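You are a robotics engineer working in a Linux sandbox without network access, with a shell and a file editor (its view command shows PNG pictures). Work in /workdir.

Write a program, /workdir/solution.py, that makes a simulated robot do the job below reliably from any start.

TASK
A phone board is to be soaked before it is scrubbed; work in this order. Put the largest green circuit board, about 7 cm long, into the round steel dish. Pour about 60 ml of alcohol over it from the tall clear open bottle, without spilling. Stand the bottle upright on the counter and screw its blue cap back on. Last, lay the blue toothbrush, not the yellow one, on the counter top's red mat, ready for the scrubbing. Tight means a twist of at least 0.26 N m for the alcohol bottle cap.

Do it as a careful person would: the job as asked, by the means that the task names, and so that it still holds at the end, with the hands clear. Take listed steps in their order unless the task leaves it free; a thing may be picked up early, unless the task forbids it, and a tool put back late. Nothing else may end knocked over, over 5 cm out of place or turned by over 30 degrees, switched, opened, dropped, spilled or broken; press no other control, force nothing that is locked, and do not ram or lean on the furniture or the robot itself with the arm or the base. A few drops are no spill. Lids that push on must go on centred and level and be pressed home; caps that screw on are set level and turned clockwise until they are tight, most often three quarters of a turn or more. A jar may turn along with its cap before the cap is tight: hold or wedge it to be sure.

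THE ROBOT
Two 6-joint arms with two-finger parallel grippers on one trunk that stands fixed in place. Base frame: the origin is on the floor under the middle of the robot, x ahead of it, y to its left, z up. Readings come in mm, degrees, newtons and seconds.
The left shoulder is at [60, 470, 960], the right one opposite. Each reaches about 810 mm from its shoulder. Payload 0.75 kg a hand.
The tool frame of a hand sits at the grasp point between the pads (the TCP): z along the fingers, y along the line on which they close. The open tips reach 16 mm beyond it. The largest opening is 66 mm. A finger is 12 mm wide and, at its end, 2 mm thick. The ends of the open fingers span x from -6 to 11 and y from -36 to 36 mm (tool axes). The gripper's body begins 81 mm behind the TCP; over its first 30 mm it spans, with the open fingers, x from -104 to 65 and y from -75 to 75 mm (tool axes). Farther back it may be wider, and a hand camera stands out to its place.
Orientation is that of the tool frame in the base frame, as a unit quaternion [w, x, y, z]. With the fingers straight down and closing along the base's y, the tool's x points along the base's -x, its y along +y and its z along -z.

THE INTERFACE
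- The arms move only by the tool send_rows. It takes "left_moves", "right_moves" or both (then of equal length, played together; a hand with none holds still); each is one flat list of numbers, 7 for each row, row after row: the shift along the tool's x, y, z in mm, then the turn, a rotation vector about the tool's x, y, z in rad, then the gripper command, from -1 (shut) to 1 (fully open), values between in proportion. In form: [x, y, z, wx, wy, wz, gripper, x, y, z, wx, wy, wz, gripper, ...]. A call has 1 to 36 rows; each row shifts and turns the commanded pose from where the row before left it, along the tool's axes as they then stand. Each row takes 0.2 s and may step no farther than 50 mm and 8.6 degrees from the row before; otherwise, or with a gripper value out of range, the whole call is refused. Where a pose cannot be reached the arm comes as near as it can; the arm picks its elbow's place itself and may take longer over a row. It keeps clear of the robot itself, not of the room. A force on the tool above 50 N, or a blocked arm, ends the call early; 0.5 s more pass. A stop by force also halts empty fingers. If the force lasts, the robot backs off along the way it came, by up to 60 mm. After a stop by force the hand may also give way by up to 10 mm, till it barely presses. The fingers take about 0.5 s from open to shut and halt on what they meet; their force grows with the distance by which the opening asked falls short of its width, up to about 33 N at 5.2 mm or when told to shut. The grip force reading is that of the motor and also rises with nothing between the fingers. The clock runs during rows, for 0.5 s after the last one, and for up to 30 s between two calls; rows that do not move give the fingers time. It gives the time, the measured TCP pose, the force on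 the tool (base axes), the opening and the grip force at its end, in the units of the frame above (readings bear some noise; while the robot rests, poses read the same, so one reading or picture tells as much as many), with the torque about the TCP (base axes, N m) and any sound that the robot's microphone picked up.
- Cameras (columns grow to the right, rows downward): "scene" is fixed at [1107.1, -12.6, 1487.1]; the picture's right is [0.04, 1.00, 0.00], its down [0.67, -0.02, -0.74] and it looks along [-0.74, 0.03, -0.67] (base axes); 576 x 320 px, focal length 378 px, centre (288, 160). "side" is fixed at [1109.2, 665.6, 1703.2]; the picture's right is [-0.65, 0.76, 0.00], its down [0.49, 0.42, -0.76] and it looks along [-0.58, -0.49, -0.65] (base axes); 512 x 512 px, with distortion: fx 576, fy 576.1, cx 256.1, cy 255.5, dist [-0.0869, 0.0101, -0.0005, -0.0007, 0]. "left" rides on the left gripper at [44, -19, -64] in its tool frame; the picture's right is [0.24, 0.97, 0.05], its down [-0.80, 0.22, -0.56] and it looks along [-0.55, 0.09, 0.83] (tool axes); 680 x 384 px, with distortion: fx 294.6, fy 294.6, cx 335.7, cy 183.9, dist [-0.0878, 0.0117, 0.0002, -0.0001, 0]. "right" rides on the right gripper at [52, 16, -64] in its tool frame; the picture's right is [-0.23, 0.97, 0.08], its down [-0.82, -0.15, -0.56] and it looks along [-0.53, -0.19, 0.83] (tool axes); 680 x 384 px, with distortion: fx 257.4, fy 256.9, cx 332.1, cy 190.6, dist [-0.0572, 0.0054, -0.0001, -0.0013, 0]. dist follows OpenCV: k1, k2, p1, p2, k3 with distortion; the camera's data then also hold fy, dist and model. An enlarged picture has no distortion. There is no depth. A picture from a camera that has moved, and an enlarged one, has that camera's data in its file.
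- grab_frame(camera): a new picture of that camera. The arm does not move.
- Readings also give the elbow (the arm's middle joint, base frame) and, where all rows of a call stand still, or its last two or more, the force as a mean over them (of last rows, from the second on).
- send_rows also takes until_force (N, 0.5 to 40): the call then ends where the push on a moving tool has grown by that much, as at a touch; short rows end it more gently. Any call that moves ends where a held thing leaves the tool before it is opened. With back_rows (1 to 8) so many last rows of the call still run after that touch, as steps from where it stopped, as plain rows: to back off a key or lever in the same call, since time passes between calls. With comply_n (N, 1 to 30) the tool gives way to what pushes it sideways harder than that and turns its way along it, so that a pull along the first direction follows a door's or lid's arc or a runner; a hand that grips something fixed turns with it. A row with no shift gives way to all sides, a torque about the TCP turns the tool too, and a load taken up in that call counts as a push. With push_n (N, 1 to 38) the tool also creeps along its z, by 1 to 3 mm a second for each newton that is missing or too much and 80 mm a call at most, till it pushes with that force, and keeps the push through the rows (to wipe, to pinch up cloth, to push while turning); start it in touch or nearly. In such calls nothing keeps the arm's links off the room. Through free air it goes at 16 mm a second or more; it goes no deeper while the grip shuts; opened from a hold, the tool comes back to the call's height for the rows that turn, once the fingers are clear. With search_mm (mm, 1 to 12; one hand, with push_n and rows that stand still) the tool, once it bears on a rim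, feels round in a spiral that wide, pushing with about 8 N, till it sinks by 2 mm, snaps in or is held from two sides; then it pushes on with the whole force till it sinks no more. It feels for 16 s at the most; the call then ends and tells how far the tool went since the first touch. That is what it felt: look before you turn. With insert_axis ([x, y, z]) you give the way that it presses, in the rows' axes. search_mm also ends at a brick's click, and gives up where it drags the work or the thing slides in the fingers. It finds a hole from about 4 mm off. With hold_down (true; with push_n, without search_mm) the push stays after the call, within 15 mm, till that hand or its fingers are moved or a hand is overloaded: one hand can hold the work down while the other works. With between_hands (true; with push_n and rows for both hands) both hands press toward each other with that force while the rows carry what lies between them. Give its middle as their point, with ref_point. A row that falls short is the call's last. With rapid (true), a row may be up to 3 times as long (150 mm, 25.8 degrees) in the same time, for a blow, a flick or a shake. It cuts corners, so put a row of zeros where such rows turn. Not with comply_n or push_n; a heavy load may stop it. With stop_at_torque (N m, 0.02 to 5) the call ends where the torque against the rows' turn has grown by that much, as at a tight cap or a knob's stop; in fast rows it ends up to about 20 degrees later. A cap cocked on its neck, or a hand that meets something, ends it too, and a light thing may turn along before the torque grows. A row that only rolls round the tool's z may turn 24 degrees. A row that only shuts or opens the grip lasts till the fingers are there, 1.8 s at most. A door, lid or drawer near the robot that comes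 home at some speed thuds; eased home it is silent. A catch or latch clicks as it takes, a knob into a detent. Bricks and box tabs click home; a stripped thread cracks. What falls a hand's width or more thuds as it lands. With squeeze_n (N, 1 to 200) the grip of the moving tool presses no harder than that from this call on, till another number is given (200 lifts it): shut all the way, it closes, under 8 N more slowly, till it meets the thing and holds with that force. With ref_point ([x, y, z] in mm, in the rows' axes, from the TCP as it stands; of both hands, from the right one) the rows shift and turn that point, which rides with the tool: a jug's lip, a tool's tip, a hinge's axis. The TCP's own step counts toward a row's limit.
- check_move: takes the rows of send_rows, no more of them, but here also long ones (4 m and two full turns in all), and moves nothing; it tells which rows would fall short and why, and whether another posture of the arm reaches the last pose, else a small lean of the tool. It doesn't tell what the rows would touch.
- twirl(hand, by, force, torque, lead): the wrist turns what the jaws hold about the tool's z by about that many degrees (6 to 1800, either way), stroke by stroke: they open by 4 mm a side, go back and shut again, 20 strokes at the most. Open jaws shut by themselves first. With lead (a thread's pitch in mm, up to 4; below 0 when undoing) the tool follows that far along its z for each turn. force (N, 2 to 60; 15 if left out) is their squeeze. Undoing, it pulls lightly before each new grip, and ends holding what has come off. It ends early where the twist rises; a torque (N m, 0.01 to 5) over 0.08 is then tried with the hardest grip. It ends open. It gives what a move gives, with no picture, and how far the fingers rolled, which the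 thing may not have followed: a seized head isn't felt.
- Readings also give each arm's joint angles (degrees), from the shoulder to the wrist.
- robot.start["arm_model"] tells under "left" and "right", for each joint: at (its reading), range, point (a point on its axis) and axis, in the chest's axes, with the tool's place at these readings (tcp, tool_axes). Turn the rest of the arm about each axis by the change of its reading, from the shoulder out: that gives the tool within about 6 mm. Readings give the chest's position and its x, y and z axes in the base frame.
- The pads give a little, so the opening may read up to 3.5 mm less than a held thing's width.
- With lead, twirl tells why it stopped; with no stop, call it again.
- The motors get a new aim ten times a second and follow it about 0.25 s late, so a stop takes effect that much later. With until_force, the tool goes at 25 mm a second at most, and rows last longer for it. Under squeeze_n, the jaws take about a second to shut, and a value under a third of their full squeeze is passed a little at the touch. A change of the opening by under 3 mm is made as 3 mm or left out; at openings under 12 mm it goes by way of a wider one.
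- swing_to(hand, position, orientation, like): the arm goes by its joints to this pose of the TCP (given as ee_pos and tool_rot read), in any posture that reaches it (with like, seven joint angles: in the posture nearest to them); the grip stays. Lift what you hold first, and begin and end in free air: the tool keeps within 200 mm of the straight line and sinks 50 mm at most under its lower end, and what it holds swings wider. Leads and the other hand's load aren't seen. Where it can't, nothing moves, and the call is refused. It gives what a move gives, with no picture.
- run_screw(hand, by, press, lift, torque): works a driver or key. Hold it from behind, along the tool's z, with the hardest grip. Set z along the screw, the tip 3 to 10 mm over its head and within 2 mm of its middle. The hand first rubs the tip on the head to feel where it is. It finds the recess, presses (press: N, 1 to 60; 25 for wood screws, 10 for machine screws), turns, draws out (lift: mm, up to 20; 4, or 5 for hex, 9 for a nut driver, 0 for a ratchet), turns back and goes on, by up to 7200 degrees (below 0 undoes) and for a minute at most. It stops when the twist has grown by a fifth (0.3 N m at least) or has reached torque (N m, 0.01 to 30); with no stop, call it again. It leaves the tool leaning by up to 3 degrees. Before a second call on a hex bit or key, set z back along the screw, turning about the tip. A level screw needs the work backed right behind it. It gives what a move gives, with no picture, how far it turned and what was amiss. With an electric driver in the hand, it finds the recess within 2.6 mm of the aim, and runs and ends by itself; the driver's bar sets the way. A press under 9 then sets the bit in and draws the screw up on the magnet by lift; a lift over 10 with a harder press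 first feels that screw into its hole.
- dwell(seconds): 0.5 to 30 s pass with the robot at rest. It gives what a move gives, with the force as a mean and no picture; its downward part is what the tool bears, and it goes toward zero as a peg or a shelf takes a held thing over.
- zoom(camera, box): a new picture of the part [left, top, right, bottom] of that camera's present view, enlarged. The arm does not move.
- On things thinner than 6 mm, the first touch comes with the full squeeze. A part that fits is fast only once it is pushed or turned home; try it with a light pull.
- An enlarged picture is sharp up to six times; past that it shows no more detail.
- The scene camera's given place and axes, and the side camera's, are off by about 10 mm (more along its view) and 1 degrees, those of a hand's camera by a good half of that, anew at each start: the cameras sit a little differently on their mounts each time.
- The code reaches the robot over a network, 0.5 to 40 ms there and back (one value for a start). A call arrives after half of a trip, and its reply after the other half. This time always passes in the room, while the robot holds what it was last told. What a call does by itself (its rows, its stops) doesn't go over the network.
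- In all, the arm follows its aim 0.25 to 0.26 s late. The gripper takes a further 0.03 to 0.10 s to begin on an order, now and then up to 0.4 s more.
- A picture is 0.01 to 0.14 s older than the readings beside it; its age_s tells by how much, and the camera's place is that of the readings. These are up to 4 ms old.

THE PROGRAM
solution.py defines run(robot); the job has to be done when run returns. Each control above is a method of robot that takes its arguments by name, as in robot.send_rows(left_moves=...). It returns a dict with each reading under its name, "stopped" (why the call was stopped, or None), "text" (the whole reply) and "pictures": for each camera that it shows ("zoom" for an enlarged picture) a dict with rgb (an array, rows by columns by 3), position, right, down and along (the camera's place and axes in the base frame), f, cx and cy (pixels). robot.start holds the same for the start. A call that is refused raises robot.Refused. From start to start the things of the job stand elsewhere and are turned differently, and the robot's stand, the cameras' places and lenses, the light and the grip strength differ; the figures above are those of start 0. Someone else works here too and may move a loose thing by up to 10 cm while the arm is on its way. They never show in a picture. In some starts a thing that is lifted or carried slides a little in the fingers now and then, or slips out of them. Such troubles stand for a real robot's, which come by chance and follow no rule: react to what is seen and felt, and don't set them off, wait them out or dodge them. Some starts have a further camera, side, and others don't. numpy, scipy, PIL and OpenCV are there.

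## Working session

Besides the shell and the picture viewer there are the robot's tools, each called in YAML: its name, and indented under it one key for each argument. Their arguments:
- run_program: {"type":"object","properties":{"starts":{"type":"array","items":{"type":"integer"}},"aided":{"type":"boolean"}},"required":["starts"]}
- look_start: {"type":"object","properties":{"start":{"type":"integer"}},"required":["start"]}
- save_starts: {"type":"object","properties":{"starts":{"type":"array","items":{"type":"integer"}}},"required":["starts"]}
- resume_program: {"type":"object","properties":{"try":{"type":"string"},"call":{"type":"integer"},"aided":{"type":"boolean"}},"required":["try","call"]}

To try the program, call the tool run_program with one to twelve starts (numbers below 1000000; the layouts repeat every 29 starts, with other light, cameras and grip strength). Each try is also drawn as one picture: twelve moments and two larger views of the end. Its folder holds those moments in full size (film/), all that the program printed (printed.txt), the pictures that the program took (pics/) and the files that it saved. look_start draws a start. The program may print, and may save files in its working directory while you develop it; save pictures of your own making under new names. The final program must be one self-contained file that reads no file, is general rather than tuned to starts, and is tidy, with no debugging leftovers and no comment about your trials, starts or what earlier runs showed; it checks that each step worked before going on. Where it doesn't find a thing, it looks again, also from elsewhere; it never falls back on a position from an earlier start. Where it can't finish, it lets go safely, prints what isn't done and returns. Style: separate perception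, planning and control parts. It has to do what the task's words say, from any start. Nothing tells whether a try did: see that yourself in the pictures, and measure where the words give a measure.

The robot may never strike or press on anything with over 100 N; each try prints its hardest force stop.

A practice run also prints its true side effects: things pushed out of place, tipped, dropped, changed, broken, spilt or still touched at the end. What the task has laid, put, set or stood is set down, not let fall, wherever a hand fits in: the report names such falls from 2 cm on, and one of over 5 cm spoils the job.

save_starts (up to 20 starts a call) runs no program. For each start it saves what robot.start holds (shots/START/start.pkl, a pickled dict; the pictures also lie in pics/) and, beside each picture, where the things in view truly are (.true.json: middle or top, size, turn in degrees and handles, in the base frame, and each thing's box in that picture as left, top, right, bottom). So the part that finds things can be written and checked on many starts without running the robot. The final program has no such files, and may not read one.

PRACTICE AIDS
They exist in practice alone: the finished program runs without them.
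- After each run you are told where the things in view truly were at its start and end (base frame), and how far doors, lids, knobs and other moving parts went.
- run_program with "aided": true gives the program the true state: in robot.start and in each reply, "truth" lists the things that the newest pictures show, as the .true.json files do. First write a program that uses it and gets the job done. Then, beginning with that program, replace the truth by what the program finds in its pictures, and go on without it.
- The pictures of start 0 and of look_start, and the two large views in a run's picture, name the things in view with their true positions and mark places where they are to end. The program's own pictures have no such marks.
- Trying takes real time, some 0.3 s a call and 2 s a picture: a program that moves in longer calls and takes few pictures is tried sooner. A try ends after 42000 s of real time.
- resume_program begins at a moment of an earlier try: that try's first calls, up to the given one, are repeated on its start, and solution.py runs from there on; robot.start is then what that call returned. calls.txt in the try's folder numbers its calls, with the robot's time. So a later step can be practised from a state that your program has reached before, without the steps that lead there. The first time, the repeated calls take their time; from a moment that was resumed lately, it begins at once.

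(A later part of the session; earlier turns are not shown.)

```bash
cd /workdir && cat src/60_control.py
```

```text
# ======================================================================================
# Control
# ======================================================================================

class Arm:
    """Moves one arm along joint paths, making up for the sag and the play in its joints.

    A joint comes to rest short of its aim by a lead that depends on its load and on the way
    it last moved. The lead's three terms are learnt from the moves in free air; what they
    leave over at the present posture is kept as a trim.
    """

    LEAD = np.array([[0, 0.15, 0], [-0.19, 0.3, 0.13], [-0.1, 0.13, 0.08],
                     [-0.35, 0.14, 0.15], [-0.3, 0.18, 0.2], [0, 0.2, 0]])
    LEAD_DOUBT = np.array([[0.03, 0.1, 0.03]] * 3 + [[0.3, 0.1, 0.2]] * 3)

    def __init__(self, robot, hand):
        self.robot, self.hand = robot, hand
        self.nominal = ArmModel(robot.start, hand)
        self.model = self.nominal
        self.grip, self.held, self.least_gap = 1.0, None, 0.0
        self.other = None
        self.lead = self.LEAD.copy()
        self.doubt = np.array([np.diag(row ** 2) for row in self.LEAD_DOUBT])
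        self.read(robot.start)
        self.forget_aim()

    def call(self, control, **arguments):
        try:
            return control(**arguments)
        except self.robot.Refused as refusal:
            self.forget_aim()
            raise Trouble(f"the robot refused: {refusal}") from refusal

    def read(self, reply):
        """Take in a reply; the rounded joint angles are sharpened by the position reading."""
        q = np.array(reply[self.hand + "_joint angles"])[ArmModel.MOVING]
        place = self.nominal.tool(q)[:3, 3]
        lever = np.transpose([(self.nominal.tool(q + step)[:3, 3] - place) / 0.1
                              for step in 0.1 * np.eye(6)])
        miss = reply[self.hand + "_ee_pos"] - place
        self.q = q + lever.T @ np.linalg.solve(lever @ lever.T + 10 * np.eye(3), miss)
        self.gap = reply[self.hand + "_finger_gap"]
        self.reply = reply

    @property
    def tool(self):
        return self.model.tool(self.q)

    def forget_aim(self):
        """After a stop the robot holds each arm where it is, so its aim can only be guessed."""
        self.goal, self.way, self.trim = self.q.copy(), np.zeros(6), np.zeros(6)
        self.aim, self.aim_known = self._aim_for(self.q), False

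    def _terms(self, q, way):
        load = 1.7 if self.held and self.held[0] == "bottle" else 0.0
        torques = self.nominal.torques(q, load)
        return np.c_[torques, way, way * np.abs(torques)]

    def _aim_for(self, q):
        return q + (self.lead * self._terms(q, self.way)).sum(1) + self.trim

    def _learn(self, moved):
        for joint in np.flatnonzero(moved):
            terms = self._terms(self.q, self.way)[joint]
            surprise = (self.aim - self.q)[joint] - self.lead[joint] @ terms
            if abs(surprise) < 0.7:
                spread = self.doubt[joint] @ terms
                gain = spread / (terms @ spread + 0.02)
                self.lead[joint] += gain * surprise
                self.doubt[joint] -= np.outer(gain, spread)

    def swing(self, q):
        """Go to a posture by the joints; this also makes the robot's command known exactly."""
        self.goal, self.way, self.trim = q, np.zeros(6), np.zeros(6)
        self.aim, self.aim_known = self._aim_for(q), True
        tool = self.nominal.tool(self.aim)
        quaternion = Rotation.from_matrix(tool[:3, :3]).as_quat()[[3, 0, 1, 2]]
        self.read(self.call(self.robot.swing_to, hand=self.hand, position=tool[:3, 3].tolist(),
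                            orientation=quaternion.tolist(), like=np.insert(q, 2, 0).tolist()))

    def regain_aim(self):
        if not self.aim_known:
            with suppress(Trouble):
                self.swing(self.q)

    def send(self, aims, **options):
        """Command these joint aims, one a row."""
        for first in range(0, len(aims), 36):
            rows = []
            for aim in aims[first:first + 36]:
                step = inverse(self.nominal.tool(self.aim)) @ self.nominal.tool(aim)
                rows += [*step[:3, 3], *np.radians(to_rotvec(step[:3, :3])), self.grip]
                self.aim = np.array(aim)
            moves = {self.hand + "_moves": [float(value) for value in rows]}
            self.read(self.call(self.robot.send_rows, **moves, **options))
            note("sent", self.hand, self.aim, self.q, self.goal, self.way)
            if self.reply["stopped"]:
                self.forget_aim()
                self.other.forget_aim()
                raise Trouble(f"the {self.hand} arm stopped: {self.reply['stopped']}")
            if self.lost_load:
                raise Trouble(f"the {self.held[0]} slipped from the {self.hand} hand")

    def play(self, goals):
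        """Pass one goal posture a row."""
        aims = []
        for goal in goals:
            change = goal - self.goal
            self.way = np.clip(self.way + np.clip(change / 0.08, -1, 1), -1, 1)
            self.trim = self.trim * np.exp(-np.abs(change[:5]).max() / 20)
            self.goal = goal
            aims += fine_steps(self.nominal, (aims or [self.aim])[-1], self._aim_for(goal), 49, 8.4)
        self.send(aims + aims[-1:])

    def follow(self, path, mm=36, degrees=7, free=True):
        """Go through the postures of a path, at about mm and degrees a row at the most."""
        steps = [self.goal]
        for q in path:
            steps += fine_steps(self.nominal, steps[-1], q, mm, degrees)
        tools = [self.nominal.tool(q) for q in steps]
        rows = np.maximum([np.divide(apart(*pair), (mm, degrees)).max()
                           for pair in zip(tools, tools[1:])],
                          np.abs(np.diff(steps, axis=0)).max(1) / 12)
        clock = np.r_[0, np.cumsum(rows + 1e-6)]
        pace = np.r_[0.5, np.ones(int(clock[-1])), 0.5]
        ticks = np.cumsum(pace) * clock[-1] / pace.sum()
        goals = np.transpose([np.interp(ticks, clock, joint) for joint in np.transpose(steps)])
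        self.play([*goals, goals[-1]])
        if free and self.aim_known:
            self._learn((np.abs(self.way) == 1) & (np.abs(goals[-1] - goals[-2]) > 0.1))

    def path(self, tools):
        """Postures that lead in straight lines through these tool poses."""
        path = trace(self.model, self.goal, tools)
        if path is None:
            raise Trouble(f"the {self.hand} arm doesn't reach")
        return path

    def line(self, *tools, mm=14, degrees=4, free=True):
        """Move the tool in straight lines through these poses."""
        self.follow(self.path(tools), mm, degrees, free)

    def touch_down(self, tool, beyond=8):
        """Lower the tool to a pose and on, until it or its load rests on something.

        Returns how high above that pose it came to rest.
        """
        height = np.inf
        for depth in range(0, beyond + 1, 2):
            self.line(shifted(tool, -depth * UP), mm=5, free=False)
            before, height = height, self.tool[2, 3] - tool[2, 3]
            note("touch", depth, (self.tool - tool)[:3, 3], self.reply[self.hand + "_ft_force"][2])
            if height + depth > 2.2 and before - height < 0.6:
                break
        self.relax()
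        return height

    def creep(self, tool, mm=1.5):
        """Come to a nearby pose in free air, to within mm sideways.

        Each joint comes from one side, in ever shorter stages, and its aim is trimmed by
        what it missed in the stage before. After a miss it steps back and comes again.
        """
        if np.any(np.greater(apart(self.tool, tool), (90, 25))):
            raise Trouble(f"the {self.hand} hand is far from where it should be")
        goal = self.path([tool])[-1]
        way, span = np.sign(goal - self.q), np.abs(goal - self.goal)
        backs = [np.maximum(0.6 * span, 0.5), np.maximum(0.2 * span, 0.2), 0]
        for _ in range(6):
            for back in backs:
                stage = goal - way * back
                self.play([stage + left * (self.goal - stage) for left in (0.6, 0.3, 0.1, 0)])
                self.trim += 0.6 * np.clip(stage - self.q, -1, 1) * (self.way == way)
            if norm((self.tool - tool)[:3, 3] * [1, 1, 0.5]) < mm:
                break
            backs = [np.array([0.4, 0.8, 0.6, 0.6, 0.6, 0.6]), 0]
        note("creep", _, (self.tool - tool)[:3, 3], apart(self.tool, tool)[1])

    def relax(self):
        """Stay where the arm stands, pressing on nothing."""
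        self.goal, self.way = self.q.copy(), np.zeros(6)
        self.play([self.goal])

    def roll(self, degrees, rows, **options):
        """Turn the tool about its z, leaving the rest of the arm to the robot's own feel.

        Returns the twist on the tool in N m.
        """
        row = [0.0] * 5 + [float(np.radians(degrees) / rows), self.grip]
        moves = {self.hand + "_moves": row * rows + [0.0] * 6 + [self.grip]}
        self.read(self.call(self.robot.send_rows, **moves, **options))
        self.forget_aim()
        if self.reply["stopped"]:
            self.other.read(self.reply)
            self.other.forget_aim()
        note("roll", degrees, self.q[5], self.tool, self.gap, self.reply[self.hand + "_wrist_torque"][2], self.reply["stopped"])
        return -self.tool[:3, 2] @ self.reply[self.hand + "_wrist_torque"]

    def screw_home(self, twist):
        """Turn clockwise, pressing lightly, then on in small steps from where it resists.

        Tells whether the twist was reached, or nearly so while the pads slip, within the stroke.
        """
        room = WRIST_STROKE - self.q[5]
        if room < 5:
            return False
        self.roll(room, int(room / 10) + 1, push_n=5, stop_at_torque=0.2)
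        resists, twists = self.reply["stopped"], []
        while resists and len(twists) < 18 and self.q[5] < WRIST_STROKE + 12:
            twists.append(self.roll(1, 1))
            if twists[-1] > twist or (len(twists) > 5 and min(twists[-5:]) > 0.7 * twist):
                return True
        return False

    def open_to(self, gap):
        grip, self.held = 2 * gap / WIDEST_GAP - 1, None
        if grip != self.grip or abs(gap - self.gap) > 3:
            self.grip = grip
            self.send([self.aim] * 3)

    def shut_on(self, name):
        """Shut the fingers and check by their gap that the thing is between them."""
        self.grip = -1.0
        self.send([self.aim] * 5, squeeze_n=HANDLING[name].squeeze)
        least, most = HANDLING[name].good_gaps
        note("hold", name, self.gap)
        if not least < self.gap < most:
            raise Trouble(f"the {self.hand} hand missed the {name}")

    def squeeze_hard(self):
        self.send([self.aim] * 2, squeeze_n=200)

    def take_hold(self, name, frame):
        """Take a thing at a frame; the fingers move it to their middle as they shut."""
        self.shut_on(name)
        inside = inverse(self.tool) @ frame
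        inside[1, 3] -= apply(inside, CONNECTOR * (name == "board"))[1]
        self.held, self.least_gap = (name, inside), 0.5 * self.gap - 2

    def holds(self, name):
        return bool(self.held) and self.held[0] == name

    @property
    def lost_load(self):
        return bool(self.held) and self.gap < self.least_gap

    @property
    def load(self):
        """The frame of the held thing."""
        return self.tool @ self.held[1]

    @property
    def grasp(self):
        """The tool's pose in the frame of the held thing."""
        return inverse(self.held[1])

    def blockers(self, q, gap):
        """The parts of this hand, as point sets that may hide things from a camera."""
        return [apply(self.model.tool(q), wire(part, 6))
                for part in finger_parts(gap) + body_parts(gap, self.model.mount[:3, 3])]

    def _view(self, picture, hiders):
        postures = self.nominal.postures(picture_pose(picture) @ inverse(self.nominal.mount))
        q = min(postures, key=lambda p: np.abs(p - self.q).sum(), default=self.q)
        view = View(picture, self.model.camera(q), self.hand, q, self.gap)
        view.blockers = hiders
        note("view", view)
        return view

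    def look(self, at_load=False):
        """A picture; what the hand holds is masked out unless that is what it looks at."""
        hiders = self.blockers(self.q, self.gap)[:4]
        if at_load:
            hiders = hiders[int(self.model.mount[1, 3] < 0)::2]
        else:
            hiders += self.other.blockers(self.other.q, self.other.gap)
            hiders += [apply(self.load, SKINS[self.held[0]])] if self.held else []
        reply = self.call(self.robot.grab_frame, camera=self.hand)
        return self._view(reply["pictures"][self.hand], hiders)

    def zoom(self, points):
        """An enlarged picture that holds these points."""
        whole = View(self.robot.start["pictures"][self.hand], self.model.camera(self.q))
        pixels = whole.project(points)
        low = np.clip(pixels.min(0), 0, whole.size - 20)
        high = np.clip(pixels.max(0), low + 20, whole.size)
        reply = self.call(self.robot.zoom, camera=self.hand, box=[int(v) for v in (*low, *high)])
        return self._view(reply["pictures"]["zoom"], self.blockers(self.q, self.gap)[:4])
```

```bash
cd /workdir && cat src/70_job.py
```

```text
class Worker:
    """The skills of both arms together: looking, reaching, taking hold and putting down."""

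    def __init__(self, robot):
        self.robot = robot
        self.arms = self.left, self.right = [Arm(robot, hand) for hand in HANDS]
        self.left.other, self.right.other = self.right, self.left
        self.scene = Scene()
        self.plan = Planner(self.scene)
        self.surveys = 0
        self.origins = {}       # where each thing was last taken from
        self.mislaid = set()    # things that have to be looked for
        self.trusted = set()    # things that a search found in place after all

    # ---- looking ---------------------------------------------------------------------

    def survey(self):
        """Look at the counter from all round, calibrate the arms and find the things."""
        views, rise = [], 15 * self.surveys * UP
        self.surveys += 1
        for arm in self.arms:
            arm.swing(rest_posture(arm))
        for arm in self.arms:
            for place in SURVEY:
                q = arm.nominal.solve(shifted(mirrored(arm.hand, *place), rise), arm.q)
                if q is not None:
                    arm.follow([q], 44, 7.8)
                    views.append(arm.look())
            arm.follow([rest_posture(arm)], 44, 7.8)
        models, points, miss = calibrate(self.robot.start, views)
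        note("calibrated", miss, len(points))
        if miss > 0.8:
            raise Trouble("the arms' pictures don't agree")
        for view in views:
            arm = self.arms[HANDS.index(view.hand)]
            arm.model = models[arm.hand]
            view.frame, view.blockers = arm.model.camera(view.q), arm.blockers(view.q, view.gap)[:4]
        self.scene = read_scene(views, points)
        self.plan = Planner(self.scene)
        for name in sorted(LEAST_SCORE.keys() - self.scene.things.keys()):
            self.seek(name)

    def seek(self, name):
        """Look for a thing from several sides: near where it was, then all over the counter."""
        free = [arm for arm in self.arms if not arm.held]
        if not free:
            raise Trouble(f"no hand is free to look for the {name}")
        self.go_to_rest(*free)
        before = self.scene.things.get(name)
        found = None if before is None else self.seek_near(name, before, free)
        if found is None:
            views = []
            for arm in free:
                for place in SURVEY[::2]:
                    self.go(arm, arm.model.postures(mirrored(arm.hand, *place))[0])
                    views.append(arm.look())
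                self.go_to_rest(arm)
            found = locate(name, views, self.scene.counter)
        if found is None:
            raise Trouble(f"the {name} is nowhere to be seen")
        self.scene.things[name] = found
        self.mislaid.discard(name)
        self.trusted.discard(name)
        if before is not None and max(apart(found, before)) < 6:
            self.trusted.add(name)
        self.go_to_rest(*free)

    def seek_near(self, name, before, arms):
        near, views, found = before[:3, 3], [], None
        arm = min(arms, key=lambda arm: norm(arm.model.shoulder - near))
        while found is None and len(views) < 3:
            avoid = [heading(near - view.eye) for view in views]
            self.go(arm, self.plan.vantage(arm, near, 62, 340, avoid))
            views.append(arm.look())
            if len(views) > 1:
                found = locate(name, views, self.scene.counter, near, 150)
        return confirm(name, views, before) if found is None else found

    def recheck(self, arm, name, view=None):
        """Look again at a thing and correct its place; returns the small correction as a frame."""
        before = self.scene.things[name]
        found = confirm(name, [view or arm.look()], before)
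        if found is None and name in self.trusted:
            found = before
        if found is None or max(apart(found, before)) > 11:
            self.mislaid.add(name)
            raise Trouble(f"the {name} isn't where it was")
        self.scene.things[name] = found
        return found @ inverse(before)

    def watch(self, arm, name, dip, distance):
        """A picture from some way off that shows a thing in its known place."""
        self.go(arm, self.plan.vantage(arm, self.scene.things[name][:3, 3], dip, distance))
        arm.open_to(WIDEST_GAP)
        view = arm.look()
        self.recheck(arm, name, view)
        return view

    @staticmethod
    def check_load(arm):
        """See how the held thing sits in the fingers; tells whether that showed clearly."""
        found = in_fingers(arm.held[0], [arm.look(at_load=True)], arm.load, arm.tool)
        if found is not None:
            arm.held = arm.held[0], inverse(arm.tool) @ found
        return found is not None

    # ---- moving and handling ---------------------------------------------------------

    def go(self, arm, q):
        if np.abs(q - arm.goal).max() > 0.05:
            arm.follow(self.plan.route(arm, q), *((24, 6) if arm.held else (38, 7.5)))

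    def go_to_rest(self, *arms):
        for arm in arms:
            self.go(arm, rest_posture(arm))
            if not arm.held:
                arm.open_to(WIDEST_GAP)

    def come_to(self, arm, name, choice):
        """Go to where a chosen approach to a thing begins; returns the pose in which it ends."""
        if choice.q is None:
            raise Trouble(f"the {arm.hand} hand can't get at the {name}")
        self.go(arm, choice.q)
        return self.recheck(arm, name) @ choice.tool

    def holder(self, name):
        return next((arm for arm in self.arms if arm.holds(name)), None)

    def take_hold(self, arm, name):
        self.trusted.discard(name)
        arm.take_hold(name, self.scene.things[name])
        self.origins[name] = self.scene.things.pop(name)

    def pick_up(self, arm, name):
        """Take the board, the cap or the brush from above."""
        arm.open_to(HANDLING[name].look_gap)
        tool = self.come_to(arm, name, self.plan.pick(arm, name))
        arm.open_to(HANDLING[name].take_gap)
        arm.line(shifted(tool, 22 * UP))
        if name != "board":
            tool = self.recheck(arm, name) @ tool
        if name == "cap":
            arm.creep(tool, 0.9)
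        else:
            arm.creep(shifted(tool, 5 * UP), 1.1)
            arm.touch_down(tool)
        self.take_hold(arm, name)
        arm.line(shifted(arm.tool, 25 * UP), mm=8)

    def grip_bottle(self, arm, choice):
        arm.open_to(WIDEST_GAP)
        tool = self.come_to(arm, "bottle", choice)
        arm.line(shifted(tool, -44 * unit(tool[:3, 2] * [1, 1, 0])))
        arm.creep(self.recheck(arm, "bottle") @ tool, 2.5)
        self.take_hold(arm, "bottle")

    def carry_bottle(self, arm, frame):
        """Carry the upright bottle to a frame, making up for what it slides in the fingers."""
        path = self.plan.carry(arm, arm.goal, arm.grasp, frame)
        if path is None:
            raise Trouble("there is no free way for the bottle")
        arm.follow(path, 12, 4)
        self.check_load(arm)
        arm.line(frame @ arm.grasp)

    def put_down(self, arm, frame):
        """Set the held thing down at a frame on the counter."""
        hover = shifted(frame, HANDLING[arm.held[0]].hover * UP)
        if arm.holds("bottle"):
            self.carry_bottle(arm, hover)
        else:
            self.go(arm, posture_for(arm, hover @ arm.grasp))
        arm.creep(shifted(frame, 7 * UP) @ arm.grasp, 3)
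        arm.touch_down(frame @ arm.grasp)
        self.let_go(arm, self.scene.counter)

    def let_go(self, arm, z):
        """Open the fingers on a thing that rests at height z, and draw the hand back."""
        name = arm.held[0]
        self.scene.things[name] = levelled(arm.load, z)
        arm.open_to(HANDLING[name].free_gap)
        self.draw_back(arm)

    def draw_back(self, arm):
        """Bring a hand into free air: back from round the bottle, or else upward."""
        bottle = self.scene.things.get("bottle")
        if (bottle is not None and lean_of(arm.tool) < 125
                and norm(apply(bottle, 75 * UP) - arm.tool[:3, 3]) < 80):
            arm.open_to(WIDEST_GAP)
            arm.line(backed_off(arm.tool), mm=10)
        elif arm.tool[2, 3] < self.scene.counter + 190:
            arm.follow(lifting(arm, 45), 10, 4)
        arm.regain_aim()

    # ---- after a Trouble -------------------------------------------------------------

    def free_hands(self):
        """Take stock of what the hands still hold and bring them into free air."""
        for arm in (self.right, self.left):
            arm.read(arm.call(self.robot.dwell, seconds=1))
            if arm.lost_load:
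                self.mislaid.add(arm.held[0])
                self.let_go(arm, self.scene.counter)
            elif not arm.holds("bottle"):
                if not arm.held and arm.grip == -1:
                    arm.open_to(min(arm.gap + 12, WIDEST_GAP))
                self.draw_back(arm)
            elif lean_of(arm.load) > 25:
                arm.line(levelled(arm.load, self.scene.counter + 60) @ arm.grasp)

    def recover(self):
        if self.scene.ground:
            self.free_hands()
            for name in sorted(self.mislaid - {"board"}):
                self.seek(name)

    def give_up(self):
        """Put what the hands hold back where it was, and draw them clear."""
        if not self.scene.ground:
            return
        with suppress(Trouble):
            self.free_hands()
        for arm in (self.right, self.left):
            with suppress(Trouble):
                if arm.held and arm.held[0] in self.scene.things:
                    self.let_go(arm, self.scene.counter)
                elif arm.held:
                    self.put_down(arm, self.origins[arm.held[0]])
                self.go_to_rest(arm)


# ======================================================================================
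# The job
# ======================================================================================

DOSE, LEAST_DOSE = 60.0, 54.0
# The twist to be read in N m, which has the wrist's friction in it, and the least turn of a
# cap that has run down its thread.
CAP_TWIST, LEAST_CAP_TURN = 0.52, 190.0
CAP_SEAT = 9.0
ATTEMPTS = 8


class Job(Worker):
    """The steps of the job. Each checks its result and can be begun anew after a Trouble."""

    def __init__(self, robot):
        super().__init__(robot)
        self.full = self.volume = None
        self.lag, self.swept, self.poor_sights = LIP_LAG, [], []
        self.cap_turn, self.cap_jams = 0.0, 0

    def attempt(self, step):
        """Try a step, several times if need be; tells whether it got done."""
        note("step", step.__name__, self)
        self.trusted.clear()
        for count in range(ATTEMPTS):
            try:
                if count:
                    self.recover()
                step()
                return True
            except Trouble as trouble:
                note("TROUBLE", str(trouble))
                print(f"Trouble: {trouble}.")
        return False

    # ---- board -----------------------------------------------------------------------

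    def put_board_in_dish(self):
        arm = self.holder("board")
        if arm is None:
            if "board" in self.origins and self.board_is_in(self.left):
                return
            if "board" in self.mislaid:
                self.seek("board")
            arm = min(self.arms, key=lambda arm: self.plan.pick(arm, "board").cost)
            self.go_to_rest(arm.other)
            self.pick_up(arm, "board")
        tool = self.come_to(arm, "dish", self.plan.place(arm, "board", arm.grasp))
        arm.creep(shifted(tool, DISH_HEIGHT * UP), 2)
        arm.line(self.recheck(arm, "dish") @ tool, mm=5, free=False)
        note("lowered", (arm.tool - tool)[:3, 3], lean_of(arm.load), arm)
        if arm.tool[2, 3] > tool[2, 3] + 8:
            raise Trouble("the board doesn't go into the dish")
        self.mislaid.add("board")
        self.let_go(arm, self.scene.counter)
        if not self.board_is_in(arm):
            raise Trouble("the board isn't in the dish")

    def board_is_in(self, arm):
        self.go_to_rest(arm.other)
        view = self.watch(arm, "dish", 72, 250)
        note("in dish", view)
        inside = board_in_dish(view, self.scene.things["dish"])
        if inside:
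            del self.scene.things["board"]
        return inside

    # ---- alcohol ---------------------------------------------------------------------

    def pour_alcohol(self):
        if self.full and self.full - self.volume >= LEAST_DOSE:
            return
        arm = self.holder("bottle") or self.take_bottle()
        frames = self.bring_to_dish(arm)
        if self.full is None:
            self.volume = self.full = self.measure(arm, DOSE, 200)
            if self.full is None:
                raise Trouble("the level in the bottle can't be seen")
        for _ in range(3):
            tilts = self.tip(arm, frames)
            before, self.volume = self.volume, volume_after(self.volume, tilts, self.lag)
            seen = self.measure(arm, self.volume - 25, min(self.volume + 35, before + 3))
            note("POURED", before, self.volume, seen, max(tilts), self.lag, lambda: tilts)
            if seen is not None:
                self.volume, self.lag = seen, lag_shown(before, tilts, seen)
            if self.full - self.volume >= LEAST_DOSE:
                print(f"Poured {self.full - self.volume:.0f} ml.")
                return
        raise Trouble(f"only {self.full - self.volume:.0f} ml are poured")

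    def take_bottle(self):
        self.go_to_rest(*self.arms)
        choices = {self.right: self.plan.take_bottle(self.right)}
        if choices[self.right].cost > 20:
            choices[self.left] = self.plan.take_bottle(self.left)
        arm = min(choices, key=lambda arm: choices[arm].cost)
        self.grip_bottle(arm, choices[arm])
        return arm

    def bring_to_dish(self, arm):
        """Hold the bottle upright beside the dish; returns its frames by tilt for the pour."""
        self.go_to_rest(arm.other)
        self.check_load(arm)
        frames = self.plan.pour(arm, arm.goal, arm.grasp)
        if frames is None:
            self.stand_bottle()
            raise Trouble("the bottle has to be taken anew to reach the dish")
        self.carry_bottle(arm, frames(0))
        self.swept = arm.path([frames(tilt) @ arm.grasp for tilt in range(0, 97, 8)])[::2]
        self.post_lookout(arm)
        return frames

    def post_lookout(self, arm):
        """Bring the other hand to where it sees both the bottle in this one and the dish."""
        self.go(arm.other, self.plan.vantage(
            arm.other, apply(arm.load, 70 * UP), 52, 250, self.poor_sights, self.swept,
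            apply(self.scene.things["dish"], DISH_HEIGHT * UP)))

    def measure(self, arm, least, most):
        """The millilitres in the bottle that this arm holds upright, seen by the other; or None."""
        for _ in range(3):
            view = arm.other.zoom(apply(arm.load, 1.15 * SKINS["bottle"]))
            note("level", view, arm.load)
            volume = volume_seen(view, arm.load, least, most)
            if volume is not None:
                return volume
            self.poor_sights.append(heading(arm.load[:3, 3] - view.eye))
            self.post_lookout(arm)
        return None

    def tip(self, arm, frames):
        """Pour what is missing of the dose and right the bottle; returns the rows' tilts."""
        way_in, way_out = dose_tilts(self.volume, self.full - DOSE, self.lag)
        tilt = 0

        def turn_to(goal):
            tilts = np.linspace(tilt, goal, int(abs(goal - tilt) / 6) + 2)[1:]
            arm.line(*[frames(t) @ arm.grasp for t in tilts])
            self.check_load(arm)
            if max(apart(arm.load, frames(goal))) > 3:
                arm.line(frames(goal) @ arm.grasp, mm=5, degrees=2)
            return goal

        def rows(tilts):
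            arm.play([arm.path([frames(t) @ arm.grasp])[-1] for t in tilts])
            return tilts[-1]

        try:
            for goal in (30, way_in[0] - 2):
                tilt = turn_to(goal)
                self.recheck(arm.other, "dish")
            tilt = rows(way_in)
            error = lean_of(arm.load) - tilt
            note("top", tilt, lean_of(arm.load), arm)
            tilt = rows(way_out)
        finally:
            turn_to(0)
        return np.add([*way_in, *way_in[-1:] * PAUSE_ROWS, *way_out], error)

    def stand_bottle(self):
        arm = self.holder("bottle")
        if arm:
            self.go_to_rest(arm.other)
            self.check_load(arm)
            frame = self.plan.stand(arm, arm.grasp, self.right)
            self.put_down(arm, self.origins["bottle"] if frame is None else frame)
            self.recheck(arm, "bottle")

    # ---- cap -------------------------------------------------------------------------

    def screw_cap_on(self):
        holder, capper = self.left, self.right
        if not holder.held:
            self.steady_bottle(holder)
        if self.scene.on_counter("cap"):
            self.pick_up(capper, "cap")
        if capper.held and not any(self.seat_cap(capper) for _ in range(3)):
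            self.put_down(capper, self.origins["cap"])
            raise Trouble("the cap doesn't go onto the neck")
        if not any(self.turn_cap(capper) for _ in range(3)):
            raise Trouble("the cap doesn't get tight")
        self.recheck(capper, "cap")
        self.go_to_rest(capper)
        self.let_go(holder, self.scene.counter)
        self.go_to_rest(holder)

    def steady_bottle(self, arm):
        """Hold the standing bottle, after moving it if the hands can't work on it there."""
        self.go_to_rest(arm.other)
        if self.plan.steady(arm).q is None:
            self.take_bottle()
            self.stand_bottle()
            self.go_to_rest(arm.other)
        self.grip_bottle(arm, self.plan.steady(arm))
        self.scene.things["bottle"] = levelled(arm.load, self.scene.counter)

    def seat_cap(self, arm):
        """Set the cap on the neck and let go of it; tells whether it went on.

        It fits too closely to be set on straight. So its lowered edge is drawn against the
        neck, which centres it, and then it is tipped level.
        """
        bottle = self.scene.things["bottle"]

        def over(height, tilt=0, slide=0):
            return capping(arm.model.shoulder, bottle, arm.held[1][:3, 3], height, tilt, slide)

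        self.go(arm, posture_for(arm, over(HANDLING["cap"].hover)))
        arm.squeeze_hard()
        self.check_load(arm)
        arm.creep(over(13), 4)
        bottle = centre_on_neck(arm.look(), bottle)
        arm.line(over(9), over(6, 18, 3))
        arm.creep(over(-2.5, 18, 3), 2.5)
        arm.line(over(-3, 18, -3), mm=1.5, free=False)
        arm.line(over(-3.5, 8, -3), over(-5, 0, -2), mm=1.5, degrees=2, free=False)
        arm.line(over(-7), mm=2, free=False)
        note("hooked", (arm.tool - over(0))[:3, 3], arm)
        if arm.tool[2, 3] < over(-3)[2, 3]:
            arm.touch_down(over(-CAP_SEAT), 4)
            seen = self.check_load(arm)
            note("seated", seen, (arm.tool - over(0))[:3, 3], arm)
            if seen and arm.tool[2, 3] < over(-5.5)[2, 3]:
                self.cap_turn = 0.0
                self.let_go(arm, arm.load[2, 3])
                return True
        self.draw_back(arm)
        return False

    def turn_cap(self, arm):
        """Grip the seated cap anew and turn it by one stroke; tells whether it ended tight."""
        arm.open_to(HANDLING["cap"].take_gap)

        def over(height):
            lip_at_cap = shifted(self.scene.things["cap"], -BOTTLE_HEIGHT * UP)
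            return capping(arm.model.shoulder, lip_at_cap, CAP_IN_TOOL, height)

        arm.follow([posture_for(arm, over(22))], 14, 7.5)
        self.recheck(arm, "cap")
        arm.creep(over(0), 0.9)
        arm.shut_on("cap")
        arm.squeeze_hard()
        wound = arm.q[5]
        tight = any(arm.screw_home(CAP_TWIST) for _ in range(3))
        self.cap_turn += arm.q[5] - wound
        note("turned", tight, self.cap_turn, arm)
        if tight and self.cap_turn < LEAST_CAP_TURN and self.cap_jams < 2:
            arm.roll(wound - arm.q[5] - 10, 24)
            tight, self.cap_turn, self.cap_jams = False, 0.0, self.cap_jams + 1
        arm.open_to(HANDLING["cap"].take_gap)
        self.draw_back(arm)
        return tight

    # ---- brush -----------------------------------------------------------------------

    def lay_brush_on_mat(self):
        arm = self.right
        if not arm.held:
            if "brush" in self.origins and self.brush_is_on_mat(arm):
                return
            self.pick_up(arm, "brush")
        choice = self.plan.place(arm, "brush", arm.grasp)
        if choice.q is None:
            self.put_down(arm, self.origins["brush"])
            raise Trouble("the mat is out of reach")
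        self.go(arm, choice.q)
        if mat_share(arm.look(), levelled(choice.tool @ arm.held[1], self.scene.counter)) < 0.6:
            self.mislaid.add("mat")
            raise Trouble("the mat was moved")
        arm.creep(shifted(choice.tool, 8 * UP), 3)
        arm.touch_down(choice.tool)
        self.let_go(arm, self.scene.counter + MAT_THICKNESS)
        if not self.brush_is_on_mat(arm):
            raise Trouble("the brush isn't on the mat")

    def brush_is_on_mat(self, arm):
        view = self.watch(arm, "brush", 62, 300)
        note("on mat", view)
        self.go_to_rest(arm)
        return mat_share(view, self.scene.things["brush"]) > 0.85


def run(robot):
    job = Job(robot)
    steps = [(job.survey, "find the things"),
             (job.put_board_in_dish, "put the board into the dish"),
             (job.pour_alcohol, "pour the alcohol over it"),
             (job.stand_bottle, "stand the bottle on the counter"),
             (job.screw_cap_on, "screw its cap on"),
             (job.lay_brush_on_mat, "lay the blue toothbrush on the mat")]
    for index, (step, _) in enumerate(steps):
        if not job.attempt(step):
            job.give_up()
            print("Not done: " + "; ".join(aim for _, aim in steps[index:]) + ".")
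            return
    print("Done.")
```

```bash
cd /workdir && cat src/30_detect.py src/40_level.py
```

```text
# ======================================================================================
# Perception: finding the things
# ======================================================================================
# A thing's frame has its origin in the middle of its underside, z up and x along its length.

BOARD_HALF_WIDTH, BOARD_THICKNESS, SHIELD_HEIGHT = 21.2, 0.9, 2.2
# The bright shield frame that stands on the board, as one line.
SHIELD = np.array([(-19.3, -4.5), (-25.3, -3.9), (-24.7, 17.5), (32.3, 15.9), (31.1, -3.9),
                   (5.7, -3.8), (4.8, -15.6), (-20, -15.5), (-19.3, -4.5), (-9.4, -5), (-9, 16.8)])
DISH_RADIUS, DISH_HEIGHT, DISH_FLOOR = 49.0, 42.0, 4.0
CAP_RADIUS, CAP_HEIGHT = 15.0, 16.0
BOTTLE_RADIUS, BOTTLE_HEIGHT, BOTTLE_WALL, NECK_RADIUS = 28.8, 148.0, 0.8, 11.8
BOTTLE_PROFILE = ([0, 96, 100, 105, 110, 120, 125, 128, 148],
                  [28.8, 28.8, 28.2, 26.3, 23, 16, 12.9, 11.9, 11.8])
LOW_STRIPE, TOP_STRIPE, NECK_RING, RING_RADIUS = (30.9, 35.1), (86.4, 90.5), (130.9, 132.6), 14.4
MAT_THICKNESS = 2.0
BRUSH_PROFILE = ([-92, -85, -68, -55, -30, 0, 60, 80, 92], [2, 6, 6, 3.2, 3.5, 7, 6.5, 4, 1.5])


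def band(u, v, *limits):
    """Mask of the rings between successive pairs of radii."""
    return np.searchsorted(limits, np.hypot(u, v), side="right") % 2 == 1


def slab(u, v, half_length, half_width):
    return (np.abs(u) < half_length) & (np.abs(v) < half_width)


def brush_shape(u, v, margin):
    return slab(u, v, 92 + margin, np.interp(u, *BRUSH_PROFILE) + margin)


def board_shape(u, v, margin):
    """The board is a rectangle with two corners of one long side cut out."""
    return (slab(u + 1.5, v, 25 + margin, BOARD_HALF_WIDTH + margin)
            | slab(u - 1.5, v - 8, 32.5 + margin, 13.3 + margin))


def shield_points(step):
    """Points along the board's shield frame, and its direction at each."""
    shares = [np.arange(step / 2, norm(b - a), step) for a, b in zip(SHIELD, SHIELD[1:])]
    ways = np.repeat(unit(np.diff(SHIELD, axis=0)), [len(s) for s in shares], axis=0)
    starts = np.repeat(SHIELD[:-1], [len(s) for s in shares], axis=0)
    return starts + np.concatenate(shares)[:, None] * ways, ways


def pattern(name, u, v):
    """How a thing looks from above: layers of (height, cue, where it shows, where it doesn't)."""
    if name == "cap":
        return [(CAP_HEIGHT, "blue", band(u, v, 0, 14), band(u, v, 17, 26))]
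    if name == "dish":
        return [(DISH_HEIGHT, "edge", band(u, v, 47.5, 50), band(u, v, 42, 45, 53, 56))]
    if name == "bottle":
        return [(np.mean(TOP_STRIPE), "blue", band(u, v, 27.5, 30.5), band(u, v, 19, 23, 35, 39)),
                (np.mean(NECK_RING), "blue", band(u, v, 12, 15), band(u, v, 0, 8, 19, 22))]
    if name == "board":
        return [(2, "circuit", board_shape(u, v, 0), board_shape(u, v, 12) & ~board_shape(u, v, 2))]
    if name == "shield":
        aside = cKDTree(shield_points(0.5)[0]).query(np.stack([u, v], -1), distance_upper_bound=4)[0]
        return [(SHIELD_HEIGHT, "dark", (aside > 1.6) & (aside < 3.2) & board_shape(u, v, -1),
                 aside < 0.7)]
    if name == "brush":
        return [(6, "blue", brush_shape(u, v, -0.5) & (u > -62),
                 brush_shape(u, v, 9) & ~brush_shape(u, v, 1.5))]
    return [(MAT_THICKNESS, "red", slab(u, v, 108, 52), slab(u, v, 120, 64) & ~slab(u, v, 110, 54))]


def arcs(eye, radius, z, inward, side=0):
    """Edge points of a level circle, each with a step along it and a step to its inner side.

    A side of 1 keeps the part that faces the eye, and -1 the part that faces away.
    """
    points, outward = circle(radius, z), circle(1, 0)
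    keep = side * ((eye - points) * outward).sum(1) >= 0
    return np.stack([points, np.cross(UP, outward), inward[0] * outward + inward[1] * UP], 1)[keep]


def sides(xs, half_widths, z):
    """Edge points, as from arcs, of the two long sides of a flat thing."""
    return np.array([[[x, side * half, z], [1, 0, 0], [0, -side, 0]]
                     for x, half in zip(xs, half_widths) for side in (1, -1)])


def disc_outline(eye, radius, bottom, top):
    near, far = (bottom, top) if eye[2] > top else (top, bottom)
    return np.vstack([arcs(eye, radius, near, (-1, 0), 1), arcs(eye, radius, far, (-1, 0), -1)])


def outline(name, eye):
    """The edges of a thing as seen from an eye in its frame, and the cue that rises inward."""
    if name == "cap":
        return "blueness", disc_outline(eye, CAP_RADIUS, 0, CAP_HEIGHT - 0.5)
    if name == "dish":
        return "dark", arcs(eye, DISH_RADIUS, DISH_HEIGHT, (0, 0))
    if name == "neck":
        return "blueness", disc_outline(eye, RING_RADIUS, *NECK_RING)
    if name == "bottle":
        ring = disc_outline(eye, RING_RADIUS, *NECK_RING)
        if eye[2] < TOP_STRIPE[1]:
            share = (TOP_STRIPE[1] + 2 - eye[2]) / (NECK_RING[0] - eye[2])
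            ring = ring[norm((eye + share * (ring[:, 0] - eye))[:, :2]) > BOTTLE_RADIUS]
        return "blueness", np.vstack([
            arcs(eye, BOTTLE_RADIUS, LOW_STRIPE[0], (0, 1), 1),
            arcs(eye, BOTTLE_RADIUS, LOW_STRIPE[1], (0, -1), 1),
            arcs(eye, BOTTLE_RADIUS, TOP_STRIPE[0], (0, 1), 1),
            arcs(eye, BOTTLE_RADIUS, TOP_STRIPE[1], (0, -1), int(eye[2] < TOP_STRIPE[1])), ring])
    if name == "board":
        points, ways = (np.insert(part, 2, z, axis=1)
                        for part, z in zip(shield_points(5), (SHIELD_HEIGHT, 0)))
        frame = [np.stack([points + 0.7 * away, ways, away], 1)
                 for away in (np.cross(UP, ways), np.cross(ways, UP))]
        return "dark", np.vstack([*frame, sides(range(-21, 22, 3), [BOARD_HALF_WIDTH] * 15, 1)])
    xs = np.arange(-56, 84, 4)
    return "blueness", sides(xs, np.interp(xs, *BRUSH_PROFILE), 5)


def grid(low, high, step):
    """Level grid of (x, y) over a rectangle."""
    return np.stack(np.meshgrid(*(np.arange(a, b, step) for a, b in zip(low, high)),
                                indexing="ij"), -1)


def overhead(views, cue, cells, z):
    """A cue's mean over the views on a level plane, as if seen from above, and where it is seen."""
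    points = np.insert(cells.astype(float), 2, z, axis=-1)
    total, count = np.zeros((2, *cells.shape[:2]), np.float32)
    for view in views:
        values = view.sample(cue, view.project(points))
        total += np.nan_to_num(values)
        count += np.isfinite(values)
    return total / np.maximum(count, 1), count > 0


def search(name, views, z, low, high, yaws, step=2.0):
    """Where a thing that stands at height z best matches its pattern: (frame, score)."""
    reach = {"shield": 42, "brush": 104, "mat": 136}.get(name, 60)
    cells = grid(np.subtract(low, reach), np.add(high, reach), step)
    offsets = grid([-reach] * 2, [reach + 1] * 2, step)
    maps = [np.dstack(overhead(views, cue, cells, z + height))
            for height, cue, *_ in pattern(name, *offsets.T)]

    def mean_under(mask, seen, unseen):
        total, share = cv2.filter2D(seen.astype(np.float32), -1, mask / mask.sum()).T
        return ((total + 0.3 * unseen * (1 - share)) / (0.3 + 0.7 * share)).T

    best = (None, -np.inf)
    inner = np.s_[int(reach / step):-int(reach / step)]
    for yaw in yaws:
        u, v = np.moveaxis(offsets @ rot("z", yaw)[:2, :2], -1, 0)
        score = np.sum([mean_under(on, seen, 0) - mean_under(off, seen, 1)
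                        for seen, (*_, on, off) in zip(maps, pattern(name, u, v))], 0)[inner, inner]
        top = np.unravel_index(score.argmax(), score.shape)
        if score[top] > best[1]:
            best = pose(rot("z", yaw), [*cells[inner, inner][top], z]), score[top]
    return best


def trace_edges(name, view, frame, reach):
    """Look for a thing's edges within reach (mm) of where its frame puts them.

    Returns the edge points that were found, their pixels, the edges' normals in the picture
    and the number of points that were in sight.
    """
    cue, edges = outline(name, apply(inverse(frame), view.eye))
    pixels, along, inward = (view.project(apply(frame, edges[:, 0] + 0.1 * step))
                             for step in (0, edges[:, 1], edges[:, 2]))
    normals = unit((along - pixels) @ [[0, 1], [-1, 0]])
    sense = np.sign(((inward - pixels) * normals).sum(1, keepdims=True))
    blur = max(1.0, view.focal[0] / 600)
    span = max(reach * view.focal[0] / norm(view.eye - frame[:3, 3]), 2 * blur)
    steps = np.linspace(-span, span, 41)
    ahead, behind = (view.sample(cue, pixels[:, None] + (steps + s)[:, None] * normals[:, None])
                     for s in (blur, -blur))
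    rise = np.where(sense == 0, np.abs(ahead - behind), sense * (ahead - behind))
    in_sight = np.isfinite(rise).all(1)
    peak = (np.nan_to_num(rise) * (1 - 0.4 * (steps / span) ** 2)).argmax(1)
    around = np.take_along_axis(rise, np.clip(peak[:, None] + [-1, 0, 1], 0, 40), 1)
    found = np.isfinite(around).all(1) & (around[:, 1] > 0.07) & (peak % 40 > 0)
    return (edges[found, 0], (pixels + steps[peak, None] * normals)[found], normals[found],
            np.sum(in_sight | found))


def fit_outline(name, views, frame, doubt, reaches=(4, 2.5, 1.5), axes=np.eye(3)):
    """Move a thing's frame until its edges lie on those in the views.

    doubt tells how far the frame may be off along and about the given axes.
    Returns the new frame and the share of the edge points in sight that bear it out.
    """
    middle = apply(frame, [0, 0, 75 if name == "bottle" else 0])
    change, start = np.zeros(6), frame

    def moved(change):
        shift, turn = (change * doubt).reshape(2, 3) @ axes.T
        return pose(from_rotvec(turn), middle + shift) @ shifted(start, -middle)

    def misses(change, traces):
        frame = moved(change)
        return np.concatenate([
            ((view.project(apply(frame, points)) - pixels) * normals).sum(1)
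            / (0.4 + view.focal[0] * (0.001 + 0.3 / norm(view.eye - middle)))
            for view, (points, pixels, normals, _) in zip(views, traces)] + [change])

    for reach in reaches:
        traces = [trace_edges(name, view, moved(change), reach) for view in views]
        fit = least_squares(misses, change, args=(traces,), loss="cauchy", max_nfev=12)
        change = fit.x
    in_sight = max(sum(trace[3] for trace in traces), 24)
    return moved(change), np.sum(np.abs(fit.fun[:-6]) < 2) / in_sight


LEAST_SCORE = {"board": 0.5, "dish": 0.2, "bottle": 0.35, "cap": 0.5, "brush": 0.45, "mat": 0.5}
WORKSPACE = ((230, -560), (720, 540))


def locate(name, views, counter, near=None, reach=130, height_doubt=0.0):
    """The frame of a thing on the counter, near a place or anywhere; None if it isn't seen."""
    low, high = WORKSPACE if near is None else (near[:2] - reach, near[:2] + reach)
    yaws = {"board": range(0, 360, 6), "brush": range(0, 360, 3), "mat": range(0, 180, 3)}
    frame, score = search(name, views, counter, low, high, yaws.get(name, [0]))
    support = 1.0
    if name not in ("mat", "board"):
        doubt = [2, 2, height_doubt, 0, 0, 4 * (name == "brush")]
        frame, support = fit_outline(name, views, frame, doubt)
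    note("locate", name, len(views), score, support, frame[:3, 3], heading(frame[:3, 0]))
    return frame if score > LEAST_SCORE[name] and support > 0.45 else None


def confirm(name, views, frame):
    """The refined frame of a thing that is still about where it was; otherwise None."""
    found, spare, reaches = frame, np.inf, (7, 3.5, 1.5)
    window = frame[2, 3], frame[:2, 3] - 16, frame[:2, 3] + 16
    if name == "board":
        found, score = search("shield", views, *window, range(0, 360, 3), 1.0)
        spare, reaches = score - 0.2, (2.5, 1.5)
    elif name == "cap":
        found, score = search("cap", views, *window, [0])
        spare = score - 0.42
    doubt = [3, 3, 2 * (name in ("board", "bottle")), 0, 0, 4 * (name in ("board", "brush"))]
    found, support = fit_outline(name, views, found, doubt, reaches)
    note("confirm", name, spare, support, (found - frame)[:3, 3], apart(found, frame)[1], views[-1])
    return found if spare > 0 and support > 0.5 else None


def centre_on_neck(view, bottle):
    """The bottle's frame, moved to where a close view shows its neck ring."""
    found, support = fit_outline("neck", [view], bottle, [3, 3, 0, 0, 0, 0], (7, 3.5, 1.5))
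    note("neck", support, (found - bottle)[:3, 3], view)
    return found if support > 0.4 else bottle


def in_fingers(name, views, frame, tool):
    """The frame of the held cap or bottle, which may have slid or swung; None if unsure."""
    guesses, doubt = [(0, 0)], [3, 2, 3, 0, 0, 0]
    if name == "bottle":
        guesses, doubt = itertools.product((0, 7, 14, 21, -7), (0, -8, 8)), [5, 1, 5, 0.7, 6, 0.7]
    fits = []
    for slide, swing in guesses:
        guess = tool @ pose(rot("y", swing)) @ inverse(tool) @ frame @ pose(None, -slide * UP)
        found, support = fit_outline(name, views, guess, doubt, (6, 3, 1.5), tool[:3, :3])
        fits.append((support - min(0.02 * sum(apart(found, frame)), 0.12), support, found))
    _, support, found = max(fits, key=lambda fit: fit[0])
    note("fingers", name, support, (inverse(tool) @ (found - frame) @ [0, 0, 70 * (name == "bottle"), 1])[:3], to_rotvec(found[:3, :3] @ frame[:3, :3].T) @ tool[:3, :3], views[-1])
    return found if support > 0.55 else None


def board_in_dish(view, dish):
    """Whether the dish's smooth floor shows the board's many small parts."""
    cells = grid([-22, -22], [23, 23], 1)
    busy, seen = (layer[norm(cells) < 22]
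                  for layer in overhead([view], "edge", cells + dish[:2, 3], dish[2, 3] + DISH_FLOOR))
    note("busy", busy.sum() / max(seen.sum(), 500))
    return busy.sum() > 0.5 * max(seen.sum(), 500)


def mat_share(view, brush):
    """How much of the ground in sight round the brush's frame is the mat; NaN if too little shows."""
    cells = grid([-102, -22], [103, 23], 2)
    around = cells[~brush_shape(*np.moveaxis(cells, -1, 0), 9)]
    red = view.sample("red", view.project(apply(brush, np.insert(around, 2, 0, axis=1)))[None])
    note("red", np.nansum(red) / max(np.isfinite(red).sum(), 1), np.isfinite(red).sum())
    return np.nanmean(red) if np.isfinite(red).sum() > 80 else np.nan


def rough_counter_height(points):
    """The counter lies just under the level at which most feature points gather."""
    levels = np.arange(650, 900, 0.5)
    crowd = np.exp(-0.5 * ((points[:, 2:] - levels) / 2.5) ** 2).sum(0)
    return levels[crowd.argmax()] - 4


class Ground:
    """Map of the counter: where it is bare, and where other things stand on it."""

    STEP = 4.0
    LOW, HIGH = np.array([200, -680]), np.array([820, 680])

    def __init__(self, views, counter, things):
        cells = grid(self.LOW, self.HIGH, self.STEP)
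        cover, seen = overhead(views, "cover", cells, counter)
        bare = seen & (cover < 0.4)
        bare |= ~ndimage.binary_opening(~bare, iterations=2, border_value=1)
        labels = ndimage.label(ndimage.binary_opening(bare, iterations=5))[0]
        bare = labels == np.bincount(labels.ravel(), labels.ravel() > 0).argmax()
        others = ~bare & (np.cumsum(bare, 0) > 0)
        for name, frame in things.items():
            u, v = np.moveaxis((cells - frame[:2, 3]) @ frame[:2, :2], -1, 0)
            others &= ~{"mat": slab(u, v, 114, 80), "brush": slab(u, v, 98, 12),
                        "dish": band(u, v, 0, 92), "bottle": band(u, v, 0, 70),
                        "board": band(u, v, 0, 50), "cap": band(u, v, 0, 35)}[name]
        others = ndimage.binary_opening(others, iterations=3)
        top = cv2.fillConvexPoly(np.zeros(bare.shape, np.uint8),
                                 cv2.convexHull(cv2.findNonZero(bare.astype(np.uint8))), 1) > 0
        u, v = np.moveaxis((cells - things["mat"][:2, 3]) @ things["mat"][:2, :2], -1, 0)
        depth = ndimage.distance_transform_edt
        self.bare_radius = self.STEP * depth(top & ~others & ~slab(u, v, 112, 56))
        self.clutter_distance = self.STEP * (depth(~others) - depth(others))

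    def read(self, layer, points):
        cells = (np.atleast_2d(points)[:, :2] - self.LOW) / self.STEP
        return ndimage.map_coordinates(layer, cells.T, order=1, mode="nearest")


@dataclass
class Scene:
    """What is known of the counter and the things of the job."""

    counter: float = None
    ground: Ground = None
    things: dict = field(default_factory=dict)

    def on_counter(self, name):
        return name in self.things and self.things[name][2, 3] < self.counter + 15


def read_scene(views, points):
    """The counter and the things on it, from calibrated views and their feature points."""
    rough = rough_counter_height(points)
    found = {name: locate(name, views, rough, height_doubt=5) for name in LEAST_SCORE}
    things = {name: frame for name, frame in found.items() if frame is not None}
    if "mat" not in things or len(things) < 4:
        raise Trouble(f"not found: {', '.join(sorted(found.keys() - things.keys()))}")
    counter = np.median([things[name][2, 3] for name in things.keys() - {"mat", "board"}])
    for frame in things.values():
        frame[2, 3] = counter
    return Scene(counter, Ground(views, counter, things), things)



def far_wall(view, bottle, angles, heights):
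    """The inside of the bottle's far wall, seen through its shoulder and rolled out flat.

    Returns its log colours (heights by angles) and a mask of what is in sight.
    """
    eye = apply(inverse(bottle), view.eye)
    around, z = np.meshgrid(np.radians(heading(-eye) + angles), heights)
    radius = BOTTLE_RADIUS - BOTTLE_WALL / 2
    points = np.stack([radius * np.cos(around), radius * np.sin(around), z], -1)
    rays = eye - points
    across = -2 * (points * rays)[..., :2].sum(-1) / (rays[..., :2] ** 2).sum(-1)
    over_label = z + across * rays[..., 2] > TOP_STRIPE[1] + 1
    pixels = view.project(apply(bottle, points)).astype(np.float32)
    logs = np.log(cv2.remap(view.rgb, pixels, None, cv2.INTER_CUBIC) + np.float32(10))
    return logs, over_label & np.isfinite(view.sample("dark", pixels))


def line_scores(evidence, angles, step):
    """For each row of a rolled-out wall, the mean evidence along its best slanted circle."""
    rows, columns = np.indices(evidence.shape, np.float32)
    scores = []
    for slant in np.arange(-3, 3.1, 0.25) / step:
        lines = cv2.remap(evidence.astype(np.float32), columns,
                          rows + np.float32(slant * np.sin(np.radians(angles))), cv2.INTER_LINEAR)
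        scores.append(np.nansum(lines, 1) / (np.isfinite(lines).sum(1) + 0.2 * len(angles)))
    return np.max(scores, 0)


def volume_seen(view, bottle, least, most, step=0.2):
    """The millilitres in the upright bottle, within limits; None if they don't show clearly.

    The label hides the level from the side. From above, the liquid shows against the far
    wall as a step to a lighter, greener shade, which is measured from the label's top stripe.
    """
    bottle, support = fit_outline("bottle", [view], bottle, [3, 3, 3, 2, 2, 0], (7, 4, 2, 1.5))
    angles, heights = np.arange(-50, 50, 0.5), np.arange(16, 92, step)
    logs, in_sight = far_wall(view, bottle, angles, heights)

    def drop(picture, mm, columns):
        return -ndimage.gaussian_filter(picture, (mm / step, columns), (1, 0)) / step

    light = ndimage.gaussian_filter(logs.mean(2), 1)
    stripe = line_scores(ramp(drop(light, 0.5, 1), 0, 1), angles, step)
    stripe = heights[np.argmax(stripe * (np.abs(heights - TOP_STRIPE[0]) < 3))]
    volumes = (heights + TOP_STRIPE[0] - stripe - 2) * np.pi * (BOTTLE_RADIUS - BOTTLE_WALL) ** 2 / 1000
    unlettered = cv2.morphologyEx(light, cv2.MORPH_CLOSE,
                                  cv2.getStructuringElement(cv2.MORPH_ELLIPSE, (15, 15)))
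    evidence = (np.clip(drop(unlettered, 0.4, 2) / 0.12, -1, 1)
                + np.clip(drop(logs @ [-1, 1.4, -0.4], 1, 4) / 0.025, -1, 1))
    scores = line_scores(np.where(in_sight, evidence, np.nan), angles, step)
    scores *= (least < volumes) & (volumes < most) & (heights < stripe - 3)
    volume = volumes[scores.argmax()]
    margin = scores.max() - scores[np.abs(volumes - volume) > 6].max()
    note("wall", support, stripe, volume, scores.max(), margin, lambda: (logs, in_sight, drop(unlettered, 0.4, 2), drop(logs @ [-1, 1.4, -0.4], 1, 4), scores))
    return volume if support > 0.5 and margin > 0.25 else None
```

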